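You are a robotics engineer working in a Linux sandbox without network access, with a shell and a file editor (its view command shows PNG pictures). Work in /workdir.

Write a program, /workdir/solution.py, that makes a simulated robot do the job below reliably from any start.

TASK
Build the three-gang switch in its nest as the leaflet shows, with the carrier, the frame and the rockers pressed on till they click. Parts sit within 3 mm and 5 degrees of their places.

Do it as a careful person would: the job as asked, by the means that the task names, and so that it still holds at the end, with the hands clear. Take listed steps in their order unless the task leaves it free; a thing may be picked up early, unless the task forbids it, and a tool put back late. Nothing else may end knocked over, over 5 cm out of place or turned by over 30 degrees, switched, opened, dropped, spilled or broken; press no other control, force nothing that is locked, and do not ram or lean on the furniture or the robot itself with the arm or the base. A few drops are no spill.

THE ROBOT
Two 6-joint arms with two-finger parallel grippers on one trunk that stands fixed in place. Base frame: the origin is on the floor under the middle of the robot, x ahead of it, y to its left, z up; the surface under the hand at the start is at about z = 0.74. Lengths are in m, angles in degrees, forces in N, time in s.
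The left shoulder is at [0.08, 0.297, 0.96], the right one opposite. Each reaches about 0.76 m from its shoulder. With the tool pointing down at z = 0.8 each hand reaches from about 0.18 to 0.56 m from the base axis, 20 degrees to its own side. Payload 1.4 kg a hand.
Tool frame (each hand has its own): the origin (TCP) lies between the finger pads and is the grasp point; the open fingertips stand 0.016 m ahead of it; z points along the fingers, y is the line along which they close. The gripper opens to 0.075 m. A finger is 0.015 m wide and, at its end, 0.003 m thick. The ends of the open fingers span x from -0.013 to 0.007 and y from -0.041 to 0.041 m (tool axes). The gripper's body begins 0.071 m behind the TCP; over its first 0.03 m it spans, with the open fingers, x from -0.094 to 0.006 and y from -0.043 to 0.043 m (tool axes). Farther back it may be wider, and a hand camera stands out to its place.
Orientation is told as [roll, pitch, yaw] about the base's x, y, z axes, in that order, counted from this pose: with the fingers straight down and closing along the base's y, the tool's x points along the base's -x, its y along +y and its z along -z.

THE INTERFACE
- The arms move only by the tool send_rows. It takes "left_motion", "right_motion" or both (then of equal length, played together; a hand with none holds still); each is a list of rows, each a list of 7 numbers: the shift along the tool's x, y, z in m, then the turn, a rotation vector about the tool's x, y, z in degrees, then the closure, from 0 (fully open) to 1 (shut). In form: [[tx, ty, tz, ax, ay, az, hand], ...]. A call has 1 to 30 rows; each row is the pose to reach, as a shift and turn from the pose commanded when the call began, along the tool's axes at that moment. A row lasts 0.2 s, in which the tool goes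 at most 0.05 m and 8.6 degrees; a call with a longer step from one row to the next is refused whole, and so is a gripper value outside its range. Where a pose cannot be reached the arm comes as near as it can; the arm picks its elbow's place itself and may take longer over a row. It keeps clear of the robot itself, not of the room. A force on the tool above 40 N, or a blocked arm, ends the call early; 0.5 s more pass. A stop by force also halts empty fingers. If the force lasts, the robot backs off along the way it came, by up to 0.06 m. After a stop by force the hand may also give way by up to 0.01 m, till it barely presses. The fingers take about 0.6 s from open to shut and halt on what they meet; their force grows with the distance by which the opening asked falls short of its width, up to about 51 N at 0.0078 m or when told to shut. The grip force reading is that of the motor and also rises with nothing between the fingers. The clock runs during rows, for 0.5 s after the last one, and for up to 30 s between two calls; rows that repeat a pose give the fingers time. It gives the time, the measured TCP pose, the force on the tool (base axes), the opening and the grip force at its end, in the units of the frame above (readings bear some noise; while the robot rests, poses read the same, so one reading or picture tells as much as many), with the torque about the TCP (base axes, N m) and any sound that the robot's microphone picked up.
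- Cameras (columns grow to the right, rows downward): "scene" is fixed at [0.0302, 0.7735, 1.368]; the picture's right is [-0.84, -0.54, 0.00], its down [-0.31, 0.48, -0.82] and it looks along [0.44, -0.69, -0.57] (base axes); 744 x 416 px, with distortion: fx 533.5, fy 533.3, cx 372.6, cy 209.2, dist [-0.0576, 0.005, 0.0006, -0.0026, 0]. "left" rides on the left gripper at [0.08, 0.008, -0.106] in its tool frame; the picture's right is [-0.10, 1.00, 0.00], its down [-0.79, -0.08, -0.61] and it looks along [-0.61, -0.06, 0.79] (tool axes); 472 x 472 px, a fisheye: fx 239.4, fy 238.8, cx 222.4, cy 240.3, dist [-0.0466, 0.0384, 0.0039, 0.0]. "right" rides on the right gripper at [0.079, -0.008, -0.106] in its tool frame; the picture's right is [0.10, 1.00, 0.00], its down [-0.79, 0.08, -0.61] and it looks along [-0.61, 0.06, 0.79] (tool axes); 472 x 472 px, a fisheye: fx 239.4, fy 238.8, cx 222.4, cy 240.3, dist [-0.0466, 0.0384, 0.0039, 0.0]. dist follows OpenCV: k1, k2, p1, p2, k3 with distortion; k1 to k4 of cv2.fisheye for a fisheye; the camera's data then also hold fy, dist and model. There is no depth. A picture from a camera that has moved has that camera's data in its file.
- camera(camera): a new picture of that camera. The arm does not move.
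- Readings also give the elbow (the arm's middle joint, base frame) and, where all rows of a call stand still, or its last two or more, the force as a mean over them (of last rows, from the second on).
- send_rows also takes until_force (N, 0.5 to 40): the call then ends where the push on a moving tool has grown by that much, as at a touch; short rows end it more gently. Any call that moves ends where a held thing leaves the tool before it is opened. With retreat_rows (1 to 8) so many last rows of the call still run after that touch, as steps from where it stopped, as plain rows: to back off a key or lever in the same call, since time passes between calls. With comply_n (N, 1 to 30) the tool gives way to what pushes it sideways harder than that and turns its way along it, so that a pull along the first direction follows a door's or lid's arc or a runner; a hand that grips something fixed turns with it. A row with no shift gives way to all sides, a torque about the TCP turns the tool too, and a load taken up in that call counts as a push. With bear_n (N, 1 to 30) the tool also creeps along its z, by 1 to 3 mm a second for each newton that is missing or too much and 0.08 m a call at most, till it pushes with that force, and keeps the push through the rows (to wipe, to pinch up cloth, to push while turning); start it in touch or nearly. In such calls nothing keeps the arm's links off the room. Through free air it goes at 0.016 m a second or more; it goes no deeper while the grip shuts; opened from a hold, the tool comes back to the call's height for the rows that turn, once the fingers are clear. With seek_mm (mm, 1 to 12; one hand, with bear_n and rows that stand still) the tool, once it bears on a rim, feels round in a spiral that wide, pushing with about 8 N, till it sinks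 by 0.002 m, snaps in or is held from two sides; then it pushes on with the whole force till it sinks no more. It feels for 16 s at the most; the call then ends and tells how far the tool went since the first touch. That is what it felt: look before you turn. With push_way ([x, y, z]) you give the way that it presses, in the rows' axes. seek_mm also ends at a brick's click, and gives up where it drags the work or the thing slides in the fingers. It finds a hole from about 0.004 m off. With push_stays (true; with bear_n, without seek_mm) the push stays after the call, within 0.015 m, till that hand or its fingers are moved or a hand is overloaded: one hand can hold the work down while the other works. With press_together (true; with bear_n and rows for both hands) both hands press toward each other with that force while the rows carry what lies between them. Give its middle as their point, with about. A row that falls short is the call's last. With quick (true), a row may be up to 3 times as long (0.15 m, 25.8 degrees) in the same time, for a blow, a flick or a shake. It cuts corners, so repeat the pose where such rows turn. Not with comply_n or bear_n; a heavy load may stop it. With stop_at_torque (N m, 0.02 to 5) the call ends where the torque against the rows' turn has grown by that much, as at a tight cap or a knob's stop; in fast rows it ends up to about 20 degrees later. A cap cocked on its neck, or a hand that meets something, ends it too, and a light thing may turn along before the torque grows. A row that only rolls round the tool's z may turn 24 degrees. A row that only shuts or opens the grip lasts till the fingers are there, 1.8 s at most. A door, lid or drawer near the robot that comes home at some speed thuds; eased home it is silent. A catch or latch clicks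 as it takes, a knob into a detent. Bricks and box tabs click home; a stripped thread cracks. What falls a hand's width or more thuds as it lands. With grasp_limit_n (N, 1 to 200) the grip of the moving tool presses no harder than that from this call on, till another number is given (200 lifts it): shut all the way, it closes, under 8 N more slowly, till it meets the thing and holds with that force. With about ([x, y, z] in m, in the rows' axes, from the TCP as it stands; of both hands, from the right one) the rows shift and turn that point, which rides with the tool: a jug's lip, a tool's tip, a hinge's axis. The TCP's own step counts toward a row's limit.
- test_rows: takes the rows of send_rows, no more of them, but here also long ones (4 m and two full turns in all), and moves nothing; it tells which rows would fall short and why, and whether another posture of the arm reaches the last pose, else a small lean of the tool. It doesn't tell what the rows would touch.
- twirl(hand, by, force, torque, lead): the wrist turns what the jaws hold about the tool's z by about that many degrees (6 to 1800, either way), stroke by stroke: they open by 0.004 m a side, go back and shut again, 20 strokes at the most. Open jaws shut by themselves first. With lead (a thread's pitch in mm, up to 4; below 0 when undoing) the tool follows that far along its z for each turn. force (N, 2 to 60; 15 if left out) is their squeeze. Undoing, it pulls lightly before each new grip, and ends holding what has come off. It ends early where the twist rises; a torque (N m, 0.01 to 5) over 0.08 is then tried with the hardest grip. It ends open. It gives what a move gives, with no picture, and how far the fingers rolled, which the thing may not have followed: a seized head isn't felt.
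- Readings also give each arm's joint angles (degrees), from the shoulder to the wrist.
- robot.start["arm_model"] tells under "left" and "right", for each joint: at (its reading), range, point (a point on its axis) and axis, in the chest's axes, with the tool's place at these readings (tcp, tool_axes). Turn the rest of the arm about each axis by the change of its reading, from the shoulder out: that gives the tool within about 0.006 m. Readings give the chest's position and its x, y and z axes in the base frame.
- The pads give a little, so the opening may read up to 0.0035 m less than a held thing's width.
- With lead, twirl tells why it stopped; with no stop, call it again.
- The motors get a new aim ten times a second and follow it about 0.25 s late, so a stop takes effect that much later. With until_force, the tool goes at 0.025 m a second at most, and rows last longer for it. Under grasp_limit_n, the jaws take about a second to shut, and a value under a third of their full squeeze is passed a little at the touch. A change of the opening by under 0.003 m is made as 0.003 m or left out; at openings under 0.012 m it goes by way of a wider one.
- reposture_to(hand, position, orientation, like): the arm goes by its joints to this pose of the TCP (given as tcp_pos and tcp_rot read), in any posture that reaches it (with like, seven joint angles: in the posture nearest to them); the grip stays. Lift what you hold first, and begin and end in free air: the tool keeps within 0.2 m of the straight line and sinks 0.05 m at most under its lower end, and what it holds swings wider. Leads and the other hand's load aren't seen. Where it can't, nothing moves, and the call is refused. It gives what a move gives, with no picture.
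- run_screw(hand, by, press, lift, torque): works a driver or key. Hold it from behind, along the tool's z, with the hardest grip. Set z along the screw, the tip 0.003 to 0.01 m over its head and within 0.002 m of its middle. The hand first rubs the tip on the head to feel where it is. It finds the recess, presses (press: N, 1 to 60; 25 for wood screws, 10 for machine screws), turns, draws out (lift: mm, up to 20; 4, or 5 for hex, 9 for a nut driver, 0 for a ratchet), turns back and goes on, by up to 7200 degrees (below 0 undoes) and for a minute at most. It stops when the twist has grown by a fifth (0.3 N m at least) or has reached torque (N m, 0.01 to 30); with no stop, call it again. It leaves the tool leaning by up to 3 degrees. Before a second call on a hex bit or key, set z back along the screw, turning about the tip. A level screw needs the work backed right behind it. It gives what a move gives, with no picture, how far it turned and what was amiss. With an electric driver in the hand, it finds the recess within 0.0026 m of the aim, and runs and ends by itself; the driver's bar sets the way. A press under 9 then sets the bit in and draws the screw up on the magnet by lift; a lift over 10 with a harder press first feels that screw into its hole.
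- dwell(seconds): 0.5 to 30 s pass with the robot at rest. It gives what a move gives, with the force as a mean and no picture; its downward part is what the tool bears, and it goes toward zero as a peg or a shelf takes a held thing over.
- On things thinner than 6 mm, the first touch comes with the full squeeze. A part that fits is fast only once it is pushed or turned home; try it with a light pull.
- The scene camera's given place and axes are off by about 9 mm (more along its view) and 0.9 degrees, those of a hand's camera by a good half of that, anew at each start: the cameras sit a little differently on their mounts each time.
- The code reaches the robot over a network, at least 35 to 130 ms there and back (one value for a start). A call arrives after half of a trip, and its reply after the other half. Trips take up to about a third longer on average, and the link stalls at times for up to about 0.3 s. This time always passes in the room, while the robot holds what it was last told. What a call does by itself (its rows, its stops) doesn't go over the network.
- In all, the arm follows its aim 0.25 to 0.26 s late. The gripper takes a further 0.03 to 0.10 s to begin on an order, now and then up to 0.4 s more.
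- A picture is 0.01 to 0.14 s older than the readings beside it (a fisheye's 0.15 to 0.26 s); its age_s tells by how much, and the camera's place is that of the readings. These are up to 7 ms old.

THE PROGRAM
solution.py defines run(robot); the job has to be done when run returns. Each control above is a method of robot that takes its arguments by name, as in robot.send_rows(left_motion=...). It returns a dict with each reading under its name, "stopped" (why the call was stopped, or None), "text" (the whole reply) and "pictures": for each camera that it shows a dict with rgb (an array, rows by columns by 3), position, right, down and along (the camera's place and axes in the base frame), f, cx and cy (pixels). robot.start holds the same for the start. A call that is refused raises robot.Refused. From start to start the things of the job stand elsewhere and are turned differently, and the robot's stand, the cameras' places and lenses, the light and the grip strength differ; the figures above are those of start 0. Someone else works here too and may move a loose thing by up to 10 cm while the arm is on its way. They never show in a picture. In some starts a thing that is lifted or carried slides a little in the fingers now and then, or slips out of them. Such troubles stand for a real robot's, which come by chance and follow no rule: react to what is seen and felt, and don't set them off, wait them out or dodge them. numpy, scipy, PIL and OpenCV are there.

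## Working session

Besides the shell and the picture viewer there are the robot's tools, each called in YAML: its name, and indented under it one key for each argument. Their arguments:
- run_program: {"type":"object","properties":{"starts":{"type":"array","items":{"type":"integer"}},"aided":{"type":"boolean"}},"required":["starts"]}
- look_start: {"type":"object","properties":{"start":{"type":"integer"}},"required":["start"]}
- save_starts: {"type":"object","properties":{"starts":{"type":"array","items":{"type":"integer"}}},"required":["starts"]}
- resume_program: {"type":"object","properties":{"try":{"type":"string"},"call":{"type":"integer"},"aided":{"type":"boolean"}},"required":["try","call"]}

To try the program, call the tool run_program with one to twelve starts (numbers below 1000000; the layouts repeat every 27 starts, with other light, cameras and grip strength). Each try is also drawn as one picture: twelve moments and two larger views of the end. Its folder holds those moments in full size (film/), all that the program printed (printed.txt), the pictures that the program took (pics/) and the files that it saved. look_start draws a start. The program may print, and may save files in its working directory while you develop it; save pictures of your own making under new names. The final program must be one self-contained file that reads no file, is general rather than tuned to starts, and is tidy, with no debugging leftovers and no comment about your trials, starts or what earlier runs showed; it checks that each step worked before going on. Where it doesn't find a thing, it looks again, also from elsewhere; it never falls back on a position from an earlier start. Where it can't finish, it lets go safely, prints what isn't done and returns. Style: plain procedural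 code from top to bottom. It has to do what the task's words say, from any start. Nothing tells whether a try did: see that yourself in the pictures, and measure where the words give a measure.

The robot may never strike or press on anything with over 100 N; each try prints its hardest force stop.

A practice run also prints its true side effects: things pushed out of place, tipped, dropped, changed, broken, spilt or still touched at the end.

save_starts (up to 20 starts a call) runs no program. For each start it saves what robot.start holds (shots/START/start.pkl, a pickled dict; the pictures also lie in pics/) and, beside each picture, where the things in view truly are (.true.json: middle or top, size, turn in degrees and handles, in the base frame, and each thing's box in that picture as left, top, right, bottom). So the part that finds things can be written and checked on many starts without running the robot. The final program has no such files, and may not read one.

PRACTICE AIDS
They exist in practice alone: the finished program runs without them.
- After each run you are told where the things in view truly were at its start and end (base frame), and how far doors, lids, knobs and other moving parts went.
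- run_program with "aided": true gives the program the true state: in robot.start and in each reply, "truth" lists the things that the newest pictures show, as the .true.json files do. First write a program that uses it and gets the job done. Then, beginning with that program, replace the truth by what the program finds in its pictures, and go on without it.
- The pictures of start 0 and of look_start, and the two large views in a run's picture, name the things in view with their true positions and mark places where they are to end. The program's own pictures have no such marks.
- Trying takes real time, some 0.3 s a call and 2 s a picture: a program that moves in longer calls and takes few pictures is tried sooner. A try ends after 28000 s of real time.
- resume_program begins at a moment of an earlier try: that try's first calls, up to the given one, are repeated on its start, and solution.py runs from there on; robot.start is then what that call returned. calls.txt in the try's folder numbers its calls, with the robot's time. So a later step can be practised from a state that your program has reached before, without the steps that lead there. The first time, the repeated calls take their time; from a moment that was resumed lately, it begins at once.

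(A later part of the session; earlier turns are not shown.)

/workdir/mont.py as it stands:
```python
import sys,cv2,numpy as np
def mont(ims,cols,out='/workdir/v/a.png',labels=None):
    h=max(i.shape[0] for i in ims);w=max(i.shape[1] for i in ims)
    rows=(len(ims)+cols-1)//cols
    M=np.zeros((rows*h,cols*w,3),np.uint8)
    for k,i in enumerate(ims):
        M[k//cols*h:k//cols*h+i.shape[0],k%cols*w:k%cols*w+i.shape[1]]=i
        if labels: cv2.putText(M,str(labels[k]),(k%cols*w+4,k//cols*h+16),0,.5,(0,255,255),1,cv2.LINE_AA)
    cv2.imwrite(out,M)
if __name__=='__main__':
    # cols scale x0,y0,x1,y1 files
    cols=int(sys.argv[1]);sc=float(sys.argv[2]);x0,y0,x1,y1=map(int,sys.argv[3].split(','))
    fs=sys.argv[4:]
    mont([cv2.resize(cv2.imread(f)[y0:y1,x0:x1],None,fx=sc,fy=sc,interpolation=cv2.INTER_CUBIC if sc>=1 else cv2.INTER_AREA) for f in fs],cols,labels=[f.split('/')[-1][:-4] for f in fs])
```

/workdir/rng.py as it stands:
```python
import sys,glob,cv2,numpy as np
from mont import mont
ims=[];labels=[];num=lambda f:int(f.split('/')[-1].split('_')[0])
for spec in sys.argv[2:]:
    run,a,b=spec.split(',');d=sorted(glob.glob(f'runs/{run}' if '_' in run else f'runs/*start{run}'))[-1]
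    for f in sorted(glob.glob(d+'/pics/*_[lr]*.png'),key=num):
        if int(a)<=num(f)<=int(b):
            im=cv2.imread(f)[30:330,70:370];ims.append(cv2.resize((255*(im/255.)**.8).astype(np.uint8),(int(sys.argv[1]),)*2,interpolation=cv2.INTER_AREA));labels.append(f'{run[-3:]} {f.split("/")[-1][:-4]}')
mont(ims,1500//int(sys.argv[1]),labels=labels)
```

View /workdir/v/a.png

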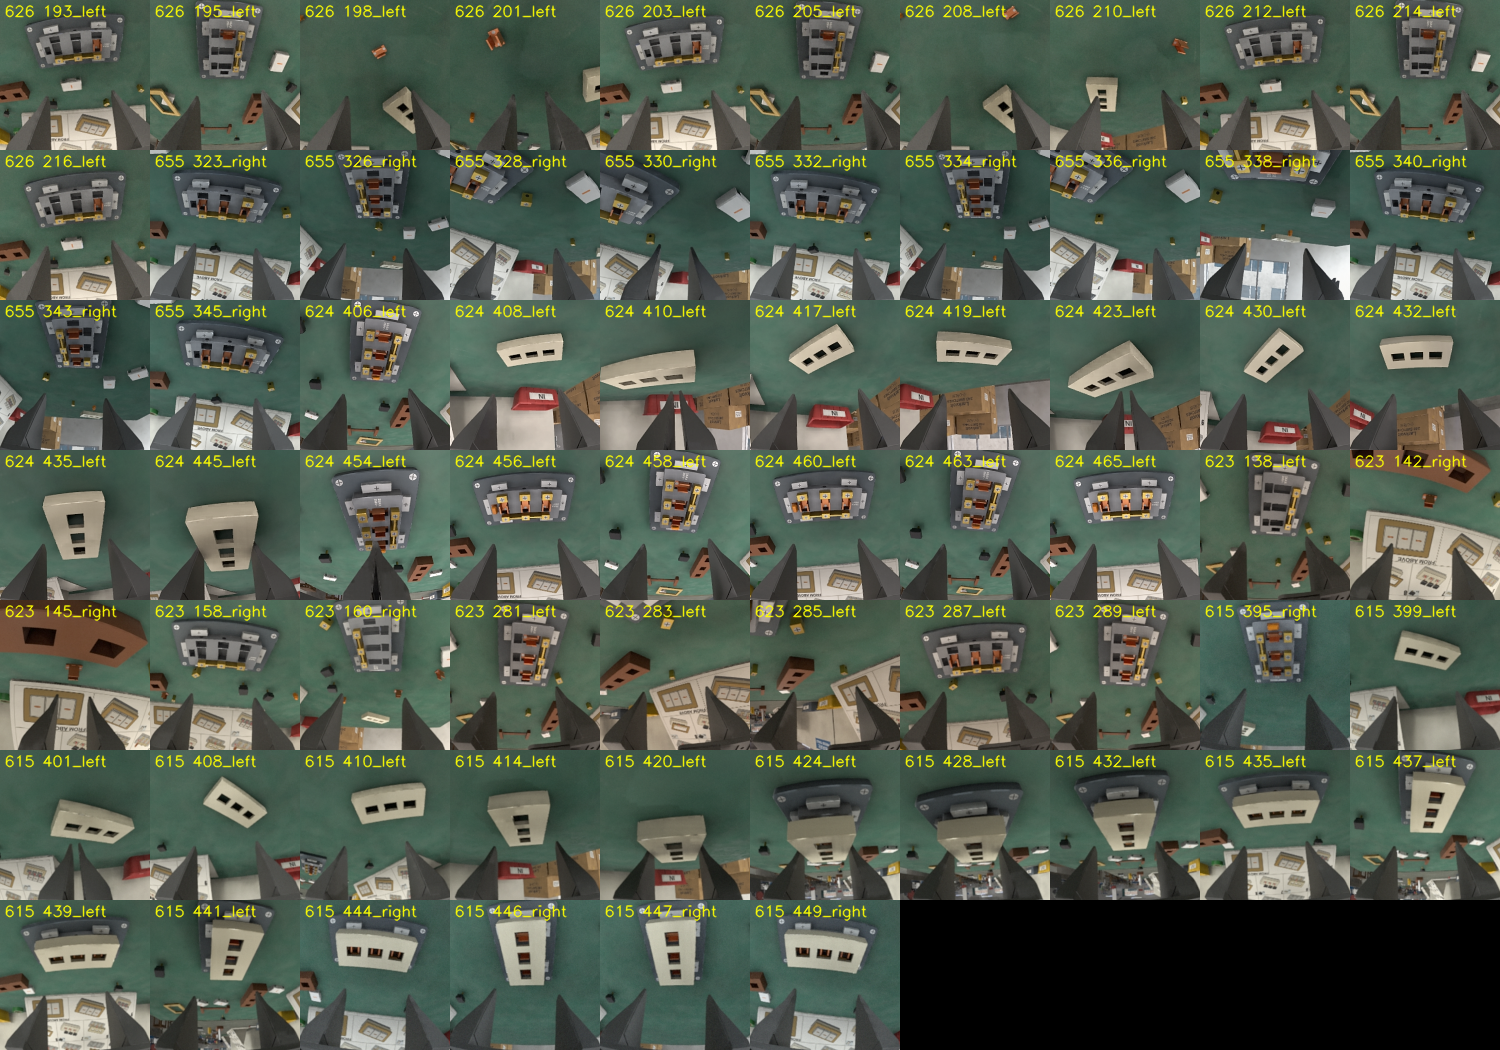

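```bash
cd /workdir; python build.py; diff bak/final_072.py final.py; cp final.py bak/final_077.py; for k in 0 1 2 3 4 5; do cp lib$k.py bak/lib${k}_077.py; done; cp final.py solution.py; head -30 final.py; grep -n "#" final.py | grep -v "# ------" | cut -c1-170; grep -n "open(\|pickle\|print(\|^import\|^from" final.py
```

```text
undefined set()
2409 lines; longest 138
1139c1139
<     while len(spots) < COUNTS[kind] + 4 and amount.max() > 0.04:
---
>     while len(spots) < COUNTS[kind] + 8 and amount.max() > 0.04:
1189c1189
<                 part = recognise(best_views(telling, at, radius)[:1], kind, at, 0.016 + radius / 8, upright, likely)
---
>                 part = recognise(best_views(telling, at, max(radius, 0.028))[:1], kind, at, 0.016 + radius / 8, upright, likely)
1191c1191,1193
<                 offers.append((part.score + 0.4 * evidence[mask].sum() / (mask.sum() + 1), part))
---
>                 # With hardly any colour of its own, it is likely to be a corner of something that was found before.
>                 share = evidence[mask].sum() / (mask.sum() + 1)
>                 offers.append((part.score + 0.4 * share - 0.2 * (share < 0.13), part))
"""Builds the three-gang switch in its nest.

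The hand cameras and arms are first calibrated on the fingers and on the nest, and the table is surveyed. Each part is
then gripped, landed on the rim of its seat, worked in under a light push, pressed till it clicks where it has a catch,
and checked by sight. A part that is lost, toppled or out of reach is looked for and laid ready anew.
"""
import functools
import itertools
from types import SimpleNamespace

import cv2
import numpy as np
from numpy.linalg import inv, norm
from scipy.optimize import least_squares
from scipy.spatial import ConvexHull
from scipy.spatial.transform import Rotation

MM = 0.001
TABLE = 0.74
HANDS = ("left", "right")
SIDE = {"left": 1, "right": -1}
DOWN = np.diag([-1.0, 1.0, -1.0])
OPEN = 0.075

# What the program has found out so far; run() fills it.
S = SimpleNamespace()


# ---------------------------------------------------------------- poses

25:# What the program has found out so far; run() fills it.
87:# Balls that stand for the hand and the wrist, and for each the corner of the part of the robot's body that it must avoid.
552:# Its frame: origin in the middle of the housing's top, x along it towards the lamp, y towards the bar.
641:    # A stop leaves the commanded pose unknown; the places where the arm comes to rest tell it anew.
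822:# Each in its own frame: the origin under its middle, the axes as the nest's when it is built in.
831:# Screw heads, rivets and wire holes, which tell how a part lies: the middle, the way it faces and the radius.
871:# Colours as stretches in (redness, blueness, lightness).
1191:                # With hardly any colour of its own, it is likely to be a corner of something that was found before.
1211:# seats: in the nest's frame. depth: how far a part sinks once it meets its rim. lead: the outline that meets
1212:# the rim, and its height on the part. press: for a part that clicks, the fingers' opening to press it. All in mm.
1225:# Where a part may be gripped: a box of it, and the axes along which the fingers may close on that.
1238:# Openings into which the fingertips may hook.
1400:    # The bar is hard to place along its length when the camera looks at it nearly end on.
1409:# A plan names a part, a hand and its way: to the "seat", to a place on the "mat", there "off" another thing, or a "drag" nearer.
1781:    # At full reach the arm may spring upwards and a part that gets away is lost: take a deeper hold, and keep any hold.
1906:    # A peg leads with its low edge, a cap trails it.
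1971:        # The rim's height is known, which tells how far off along the line of sight the part was judged.
1977:    # A bar that is wedged in its pocket would lift the housing out of the nest, so it is left there.
2142:    # Shadows darken a little, so darkening has to be strong to count.
7:import functools
8:import itertools
9:from types import SimpleNamespace
11:import cv2
12:import numpy as np
13:from numpy.linalg import inv, norm
14:from scipy.optimize import least_squares
15:from scipy.spatial import ConvexHull
16:from scipy.spatial.transform import Rotation
1128:def footprint(places, T, boxes, margin):
1153:    mat[large & ~footprint(places, S.nest, NEST_BOXES, 0.05) | (places[..., 0] > 0.82)] = 0
1174:    free, found = (S.room > 0.005) & ~footprint(places, S.nest, NEST_BOXES, 0.003), []
1190:                mask = footprint(places, part.pose, HULLS[kind], 0)
1199:                free[footprint(places, part.pose, HULLS[part.kind], 0.003)] = False
2409:    print("Not built in: " + ", ".join(left) if left else "The switch is built.")
```

run_program:
  starts: [632,633,634,673,635,636,641,644]

```text
start 632: the program ran to its end; ended at 1834 s after 725 calls; force stops 0; side effects: none; picture: runs/077_start632/film.png
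truly, at the start (base frame, m): common bar middle [0.727, 0.365, 0.749], turned 128.0 degrees; neon lamp block middle [0.314, 0.462, 0.749], turned 52.0 degrees; screw terminal middle [0.406, 0.138, 0.749], turned 110.0 degrees; seesaw contact middle [0.469, 0.252, 0.749], turned 75.0 degrees; plunger toggle middle [0.546, -0.102, 0.753], turned 128.0 degrees; screw terminal middle [0.705, 0.04, 0.749], turned -143.0 degrees; seesaw contact middle [0.368, 0.323, 0.749], turned 53.0 degrees; plunger toggle middle [0.413, -0.095, 0.753], turned 130.0 degrees; screw terminal middle [0.327, 0.251, 0.749], turned -165.0 degrees; seesaw contact middle [0.386, 0.017, 0.749], turned -145.0 degrees; plunger toggle middle [0.601, 0.115, 0.753], turned 0.0 degrees; toggle carrier middle [0.616, 0.236, 0.749], turned 173.0 degrees; gold frame middle [0.54, -0.327, 0.754], turned -123.0 degrees; white rocker middle [0.621, 0.042, 0.746], turned -73.0 degrees; white rocker middle [0.664, 0.156, 0.746], turned 25.0 degrees; white rocker middle [0.473, -0.054, 0.746], turned 24.0 degrees
truly, at the end (base frame, m): toggle carrier middle [0.518, 0.08, 0.769], turned 90.0 degrees; gold frame middle [0.518, 0.08, 0.779], turned -90.0 degrees; white rocker middle [0.517, 0.05, 0.786], turned 90.0 degrees; white rocker middle [0.518, 0.11, 0.786], turned -89.0 degrees; white rocker middle [0.518, 0.08, 0.786], turned -89.0 degrees; frame rest middle [0.548, -0.288, 0.747], turned -97.0 degrees
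The switch is built.

start 633: the program ran to its end; ended at 1643 s after 658 calls; force stops 0; side effects: none; picture: runs/077_start633/film.png
truly, at the start (base frame, m): common bar middle [0.446, 0.107, 0.749], turned -9.0 degrees; neon lamp block middle [0.491, 0.037, 0.749], turned 122.0 degrees; screw terminal middle [0.585, 0.181, 0.749], turned 57.0 degrees; seesaw contact middle [0.593, 0.11, 0.749], turned -121.0 degrees; plunger toggle middle [0.697, -0.227, 0.753], turned -117.0 degrees; screw terminal middle [0.557, 0.118, 0.749], turned -165.0 degrees; seesaw contact middle [0.538, 0.054, 0.749], turned -53.0 degrees; plunger toggle middle [0.529, -0.349, 0.753], turned -169.0 degrees; screw terminal middle [0.446, 0.009, 0.749], turned 99.0 degrees; seesaw contact middle [0.473, 0.307, 0.749], turned -141.0 degrees; plunger toggle middle [0.564, -0.509, 0.753], turned -173.0 degrees; toggle carrier middle [0.366, 0.01, 0.749], turned 114.0 degrees; gold frame middle [0.352, -0.209, 0.744], turned 48.0 degrees; white rocker middle [0.406, -0.271, 0.746], turned -64.0 degrees; white rocker middle [0.617, -0.02, 0.746], turned -168.0 degrees; white rocker middle [0.519, -0.185, 0.746], turned -88.0 degrees
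truly, at the end (base frame, m): neon lamp block middle [0.518, -0.114, 0.763], turned 90.0 degrees; plunger toggle middle [0.518, -0.07, 0.773], turned -91.0 degrees; plunger toggle middle [0.517, -0.099, 0.773], turned -91.0 degrees; toggle carrier middle [0.518, -0.07, 0.769], turned 90.0 degrees; gold frame middle [0.518, -0.07, 0.779], turned 90.0 degrees; white rocker middle [0.518, -0.07, 0.786], turned 89.0 degrees; white rocker middle [0.518, -0.04, 0.786], turned -91.0 degrees; white rocker middle [0.517, -0.1, 0.786], turned -92.0 degrees; frame rest middle [0.508, -0.42, 0.747], turned -90.0 degrees; toggle holder middle [0.618, -0.27, 0.751], turned -90.0 degrees
The switch is built.

start 634: the program ran to its end; ended at 1787 s after 689 calls; force stops 0; side effects: none; picture: runs/077_start634/film.png
truly, at the start (base frame, m): common bar middle [0.569, 0.375, 0.749], turned -105.0 degrees; neon lamp block middle [0.505, 0.274, 0.749], turned -93.0 degrees; screw terminal middle [0.506, -0.032, 0.749], turned 123.0 degrees; seesaw contact middle [0.664, 0.404, 0.749], turned 47.0 degrees; plunger toggle middle [0.599, 0.031, 0.753], turned -155.0 degrees; screw terminal middle [0.462, 0.19, 0.749], turned 167.0 degrees; seesaw contact middle [0.589, 0.213, 0.749], turned -5.0 degrees; plunger toggle middle [0.542, -0.14, 0.753], turned 88.0 degrees; screw terminal middle [0.409, 0.122, 0.749], turned 180.0 degrees; seesaw contact middle [0.518, 0.447, 0.749], turned -76.0 degrees; plunger toggle middle [0.32, -0.155, 0.753], turned -44.0 degrees; toggle carrier middle [0.418, 0.491, 0.749], turned -40.0 degrees; gold frame middle [0.527, -0.282, 0.753], turned -89.0 degrees; white rocker middle [0.328, 0.151, 0.746], turned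 101.0 degrees; white rocker middle [0.396, 0.051, 0.746], turned 128.0 degrees; white rocker middle [0.414, -0.111, 0.746], turned -95.0 degrees
truly, at the end (base frame, m): toggle carrier middle [0.518, 0.08, 0.769], turned -90.0 degrees; gold frame middle [0.518, 0.08, 0.779], turned 90.0 degrees; white rocker middle [0.518, 0.08, 0.786], turned 90.0 degrees; white rocker middle [0.518, 0.11, 0.786], turned 90.0 degrees; white rocker middle [0.517, 0.05, 0.786], turned -90.0 degrees; frame rest middle [0.508, -0.27, 0.747], turned -90.0 degrees
The switch is built.

start 673: the program ran to its end; ended at 1723 s after 679 calls; force stops 0; side effects: none; picture: runs/077_start673/film.png
truly, at the start (base frame, m): common bar middle [0.306, 0.283, 0.749], turned -169.0 degrees; neon lamp block middle [0.621, 0.183, 0.749], turned 157.0 degrees; screw terminal middle [0.628, 0.11, 0.749], turned -18.0 degrees; seesaw contact middle [0.585, 0.189, 0.749], turned 119.0 degrees; plunger toggle middle [0.547, -0.089, 0.753], turned 135.0 degrees; screw terminal middle [0.672, 0.172, 0.749], turned -61.0 degrees; seesaw contact middle [0.542, 0.157, 0.749], turned 135.0 degrees; plunger toggle middle [0.32, -0.157, 0.753], turned -8.0 degrees; screw terminal middle [0.47, 0.186, 0.749], turned 59.0 degrees; seesaw contact middle [0.624, 0.302, 0.749], turned -112.0 degrees; plunger toggle middle [0.278, -0.001, 0.753], turned -142.0 degrees; toggle carrier middle [0.533, 0.382, 0.749], turned -119.0 degrees; gold frame middle [0.78, -0.281, 0.744], turned 163.0 degrees; white rocker middle [0.367, -0.013, 0.746], turned -101.0 degrees; white rocker middle [0.493, -0.147, 0.746], turned 125.0 degrees; white rocker middle [0.401, 0.085, 0.746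], turned 147.0 degrees
truly, at the end (base frame, m): toggle carrier middle [0.518, 0.03, 0.769], turned 90.0 degrees; gold frame middle [0.518, 0.03, 0.779], turned -90.0 degrees; white rocker middle [0.518, 0.0, 0.786], turned -91.0 degrees; white rocker middle [0.518, 0.06, 0.786], turned 91.0 degrees; white rocker middle [0.518, 0.03, 0.786], turned 90.0 degrees; frame rest middle [0.508, -0.32, 0.747], turned -90.0 degrees
The switch is built.

start 635: the program ran to its end; ended at 1527 s after 624 calls; force stops 0; side effects: none; picture: runs/077_start635/film.png
truly, at the start (base frame, m): common bar middle [0.354, 0.291, 0.749], turned 168.0 degrees; neon lamp block middle [0.562, 0.252, 0.749], turned 12.0 degrees; screw terminal middle [0.62, 0.284, 0.749], turned 158.0 degrees; seesaw contact middle [0.448, 0.173, 0.749], turned 164.0 degrees; plunger toggle middle [0.52, -0.187, 0.753], turned 141.0 degrees; screw terminal middle [0.344, 0.134, 0.749], turned 70.0 degrees; seesaw contact middle [0.397, 0.057, 0.749], turned 3.0 degrees; plunger toggle middle [0.479, -0.052, 0.753], turned -18.0 degrees; screw terminal middle [0.578, 0.302, 0.749], turned 169.0 degrees; seesaw contact middle [0.39, 0.191, 0.749], turned 156.0 degrees; plunger toggle middle [0.49, -0.098, 0.753], turned -20.0 degrees; toggle carrier middle [0.636, 0.188, 0.749], turned -113.0 degrees; gold frame middle [0.59, -0.375, 0.758], turned 7.0 degrees; white rocker middle [0.528, 0.193, 0.746], turned 81.0 degrees; white rocker middle [0.36, -0.102, 0.746], turned -89.0 degrees; white rocker middle [0.672, 0.036, 0.746], turned 30.0 degrees
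truly, at the end (base frame, m): toggle carrier middle [0.518, 0.03, 0.769], turned 90.0 degrees; gold frame middle [0.518, 0.03, 0.779], turned 90.0 degrees; white rocker middle [0.518, 0.0, 0.786], turned 92.0 degrees; white rocker middle [0.518, 0.03, 0.786], turned -87.0 degrees; white rocker middle [0.517, 0.06, 0.786], turned -88.0 degrees; frame rest middle [0.584, -0.341, 0.747], turned -79.0 degrees
The switch is built.

start 636: the program ran to its end; ended at 1720 s after 689 calls; force stops 0; side effects: none; picture: runs/077_start636/film.png
truly, at the start (base frame, m): common bar middle [0.656, 0.132, 0.749], turned -96.0 degrees; neon lamp block middle [0.543, 0.126, 0.749], turned -83.0 degrees; screw terminal middle [0.597, 0.176, 0.749], turned 84.0 degrees; seesaw contact middle [0.48, 0.215, 0.749], turned 30.0 degrees; plunger toggle middle [0.333, -0.069, 0.753], turned -160.0 degrees; screw terminal middle [0.398, -0.021, 0.749], turned -176.0 degrees; seesaw contact middle [0.519, 0.193, 0.749], turned 65.0 degrees; plunger toggle middle [0.655, -0.375, 0.753], turned 154.0 degrees; screw terminal middle [0.497, 0.099, 0.749], turned -45.0 degrees; seesaw contact middle [0.415, 0.268, 0.749], turned 10.0 degrees; plunger toggle middle [0.518, -0.164, 0.753], turned -106.0 degrees; toggle carrier middle [0.433, 0.382, 0.749], turned -159.0 degrees; gold frame middle [0.331, -0.343, 0.752], turned -172.0 degrees; white rocker middle [0.447, -0.002, 0.746], turned 99.0 degrees; white rocker middle [0.532, -0.24, 0.746], turned -129.0 degrees; white rocker middle [0.612, -0.05, 0.746], turned 59.0 degrees
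truly, at the end (base frame, m): plunger toggle middle [0.517, -0.02, 0.773], turned -89.0 degrees; plunger toggle middle [0.517, -0.05, 0.773], turned -89.0 degrees; toggle carrier middle [0.518, -0.02, 0.769], turned 90.0 degrees; gold frame middle [0.518, -0.02, 0.779], turned -90.0 degrees; white rocker middle [0.517, -0.05, 0.786], turned 92.0 degrees; white rocker middle [0.518, -0.02, 0.786], turned -88.0 degrees; white rocker middle [0.518, 0.01, 0.786], turned 90.0 degrees; frame rest middle [0.445, -0.361, 0.747], turned -69.0 degrees; toggle holder middle [0.618, -0.22, 0.751], turned -90.0 degrees
The switch is built.

start 641: the program ran to its end; ended at 2282 s after 895 calls; force stops 1, the hardest at 40 N; side effects: none; picture: runs/077_start641/film.png
truly, at the start (base frame, m): common bar middle [0.506, 0.239, 0.749], turned -45.0 degrees; neon lamp block middle [0.37, 0.074, 0.749], turned -100.0 degrees; screw terminal middle [0.401, 0.039, 0.749], turned 113.0 degrees; seesaw contact middle [0.436, 0.034, 0.749], turned 11.0 degrees; plunger toggle middle [0.708, -0.011, 0.753], turned -33.0 degrees; screw terminal middle [0.581, 0.116, 0.749], turned -122.0 degrees; seesaw contact middle [0.647, 0.107, 0.749], turned 63.0 degrees; plunger toggle middle [0.618, -0.018, 0.753], turned -33.0 degrees; screw terminal middle [0.498, 0.331, 0.749], turned 115.0 degrees; seesaw contact middle [0.459, 0.128, 0.749], turned 101.0 degrees; plunger toggle middle [0.712, -0.327, 0.753], turned -8.0 degrees; toggle carrier middle [0.54, 0.447, 0.749], turned 165.0 degrees; gold frame middle [0.341, -0.294, 0.744], turned -164.0 degrees; white rocker middle [0.272, -0.09, 0.746], turned -179.0 degrees; white rocker middle [0.367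, -0.03, 0.746], turned 165.0 degrees; white rocker middle [0.523, -0.139, 0.746], turned -177.0 degrees
truly, at the end (base frame, m): toggle carrier middle [0.518, 0.03, 0.769], turned 90.0 degrees; gold frame middle [0.518, 0.03, 0.779], turned -90.0 degrees; white rocker middle [0.518, 0.03, 0.786], turned -89.0 degrees; white rocker middle [0.518, 0.0, 0.786], turned 92.0 degrees; white rocker middle [0.518, 0.06, 0.786], turned -90.0 degrees; frame rest middle [0.508, -0.32, 0.747], turned -90.0 degrees
The switch is built.

start 644: the program ran to its end; ended at 1585 s after 644 calls; force stops 0; side effects: none; picture: runs/077_start644/film.png
truly, at the start (base frame, m): common bar middle [0.436, 0.296, 0.749], turned 30.0 degrees; neon lamp block middle [0.537, 0.203, 0.749], turned 29.0 degrees; screw terminal middle [0.627, 0.057, 0.749], turned 27.0 degrees; seesaw contact middle [0.69, 0.075, 0.749], turned -121.0 degrees; plunger toggle middle [0.394, -0.3, 0.753], turned -31.0 degrees; screw terminal middle [0.593, 0.193, 0.749], turned 95.0 degrees; seesaw contact middle [0.496, 0.174, 0.749], turned 37.0 degrees; plunger toggle middle [0.689, -0.142, 0.753], turned -107.0 degrees; screw terminal middle [0.363, 0.325, 0.749], turned 27.0 degrees; seesaw contact middle [0.288, 0.103, 0.749], turned -137.0 degrees; plunger toggle middle [0.6, 0.149, 0.753], turned -49.0 degrees; toggle carrier middle [0.616, 0.369, 0.749], turned -164.0 degrees; gold frame middle [0.476, -0.439, 0.744], turned 147.0 degrees; white rocker middle [0.784, -0.242, 0.746], turned -75.0 degrees; white rocker middle [0.417, 0.069, 0.746], turned 72.0 degrees; white rocker middle [0.402, -0.068, 0.746], turned 94.0 degrees
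truly, at the end (base frame, m): toggle carrier middle [0.518, 0.03, 0.769], turned 90.0 degrees; gold frame middle [0.518, 0.03, 0.779], turned -90.0 degrees; white rocker middle [0.518, 0.06, 0.786], turned -89.0 degrees; white rocker middle [0.518, 0.0, 0.786], turned 92.0 degrees; white rocker middle [0.518, 0.03, 0.786], turned 92.0 degrees; frame rest middle [0.508, -0.32, 0.747], turned -90.0 degrees
The switch is built.
```

```bash
cd /workdir; python chk.py 632,0.518,0.08 633,0.518,-0.07 634,0.518,0.08 673,0.518,0.03; cp v/a.png v/b.png; python chk.py 635,0.518,0.03 636,0.518,-0.02 641,0.518,0.03 644,0.518,0.03
```

```text
632 22 9 14 [105, 165, 192, 217, 245, 295, 319, 349, 375, 402, 418, 451, 480, 579, 612, 630, 662, 676, 727, 741, 769, 783]
633 23 10 15 [39, 105, 146, 177, 213, 242, 275, 308, 338, 393, 419, 435, 469, 500, 527, 553, 569, 607, 622, 650, 667, 699, 715]
634 21 9 14 [105, 137, 190, 246, 272, 306, 336, 364, 407, 441, 460, 531, 556, 586, 615, 632, 659, 675, 706, 720, 748]
673 21 9 14 [105, 136, 163, 192, 218, 269, 319, 347, 371, 398, 410, 437, 465, 499, 608, 624, 655, 667, 697, 713, 738]
635 22 9 14 [105, 138, 165, 195, 222, 261, 292, 318, 344, 388, 404, 436, 462, 487, 515, 533, 581, 597, 623, 638, 666, 680]
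636 27 14 19 [39, 105, 170, 197, 228, 244, 253, 257, 293, 321, 346, 371, 405, 431, 463, 481, 514, 540, 565, 591, 608, 639, 656, 686, 699, 730, 746]
641 27 14 19 [88, 105, 139, 149, 158, 162, 199, 232, 260, 287, 320, 345, 373, 399, 426, 441, 526, 579, 693, 724, 741, 771, 788, 817, 832, 942, 960]
644 23 10 15 [88, 105, 138, 195, 223, 249, 283, 307, 336, 363, 395, 412, 445, 473, 499, 531, 550, 605, 621, 648, 663, 687, 701]
```

View /workdir/v/b.png

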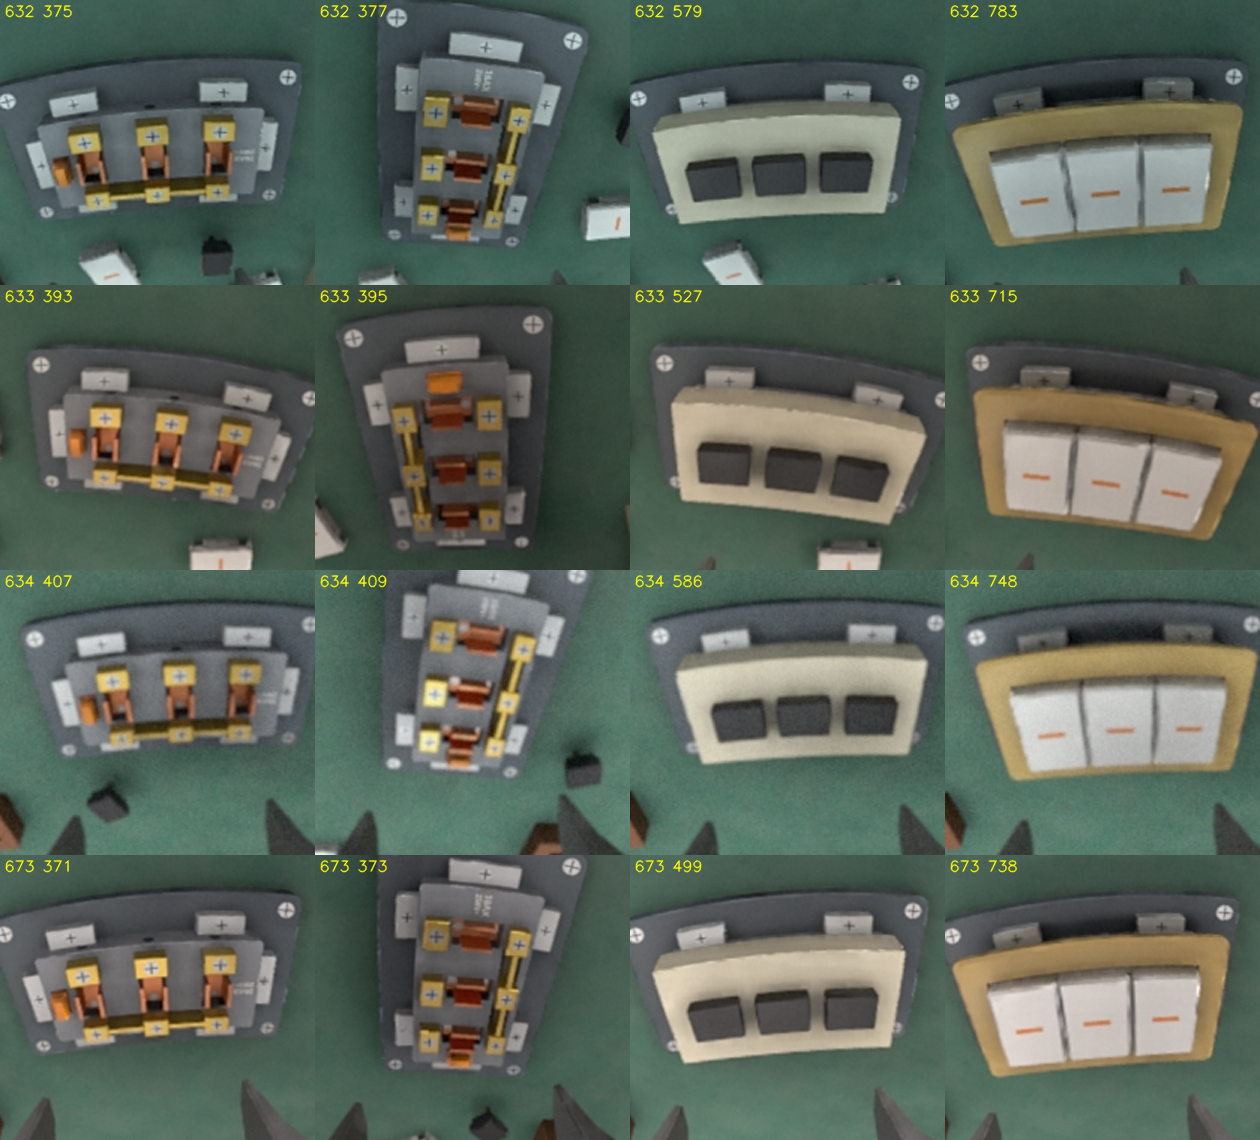

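View /workdir/v/a.png

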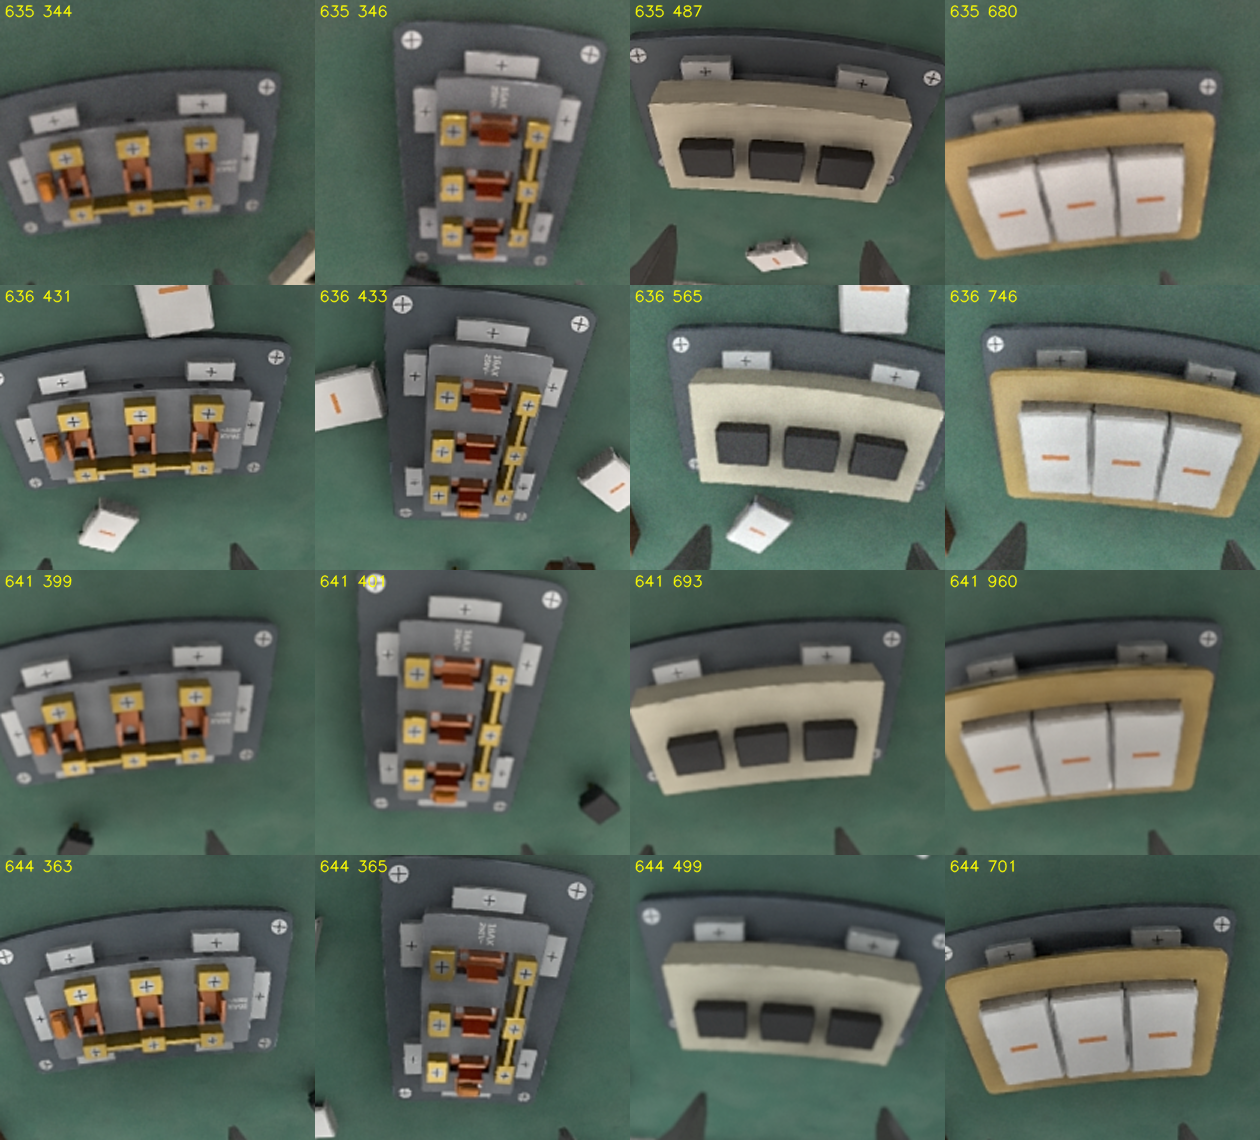

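```bash
cd /workdir; python rng.py 150 077_start641,582,690 077_start641,834,940
```

```text
(no output)
```

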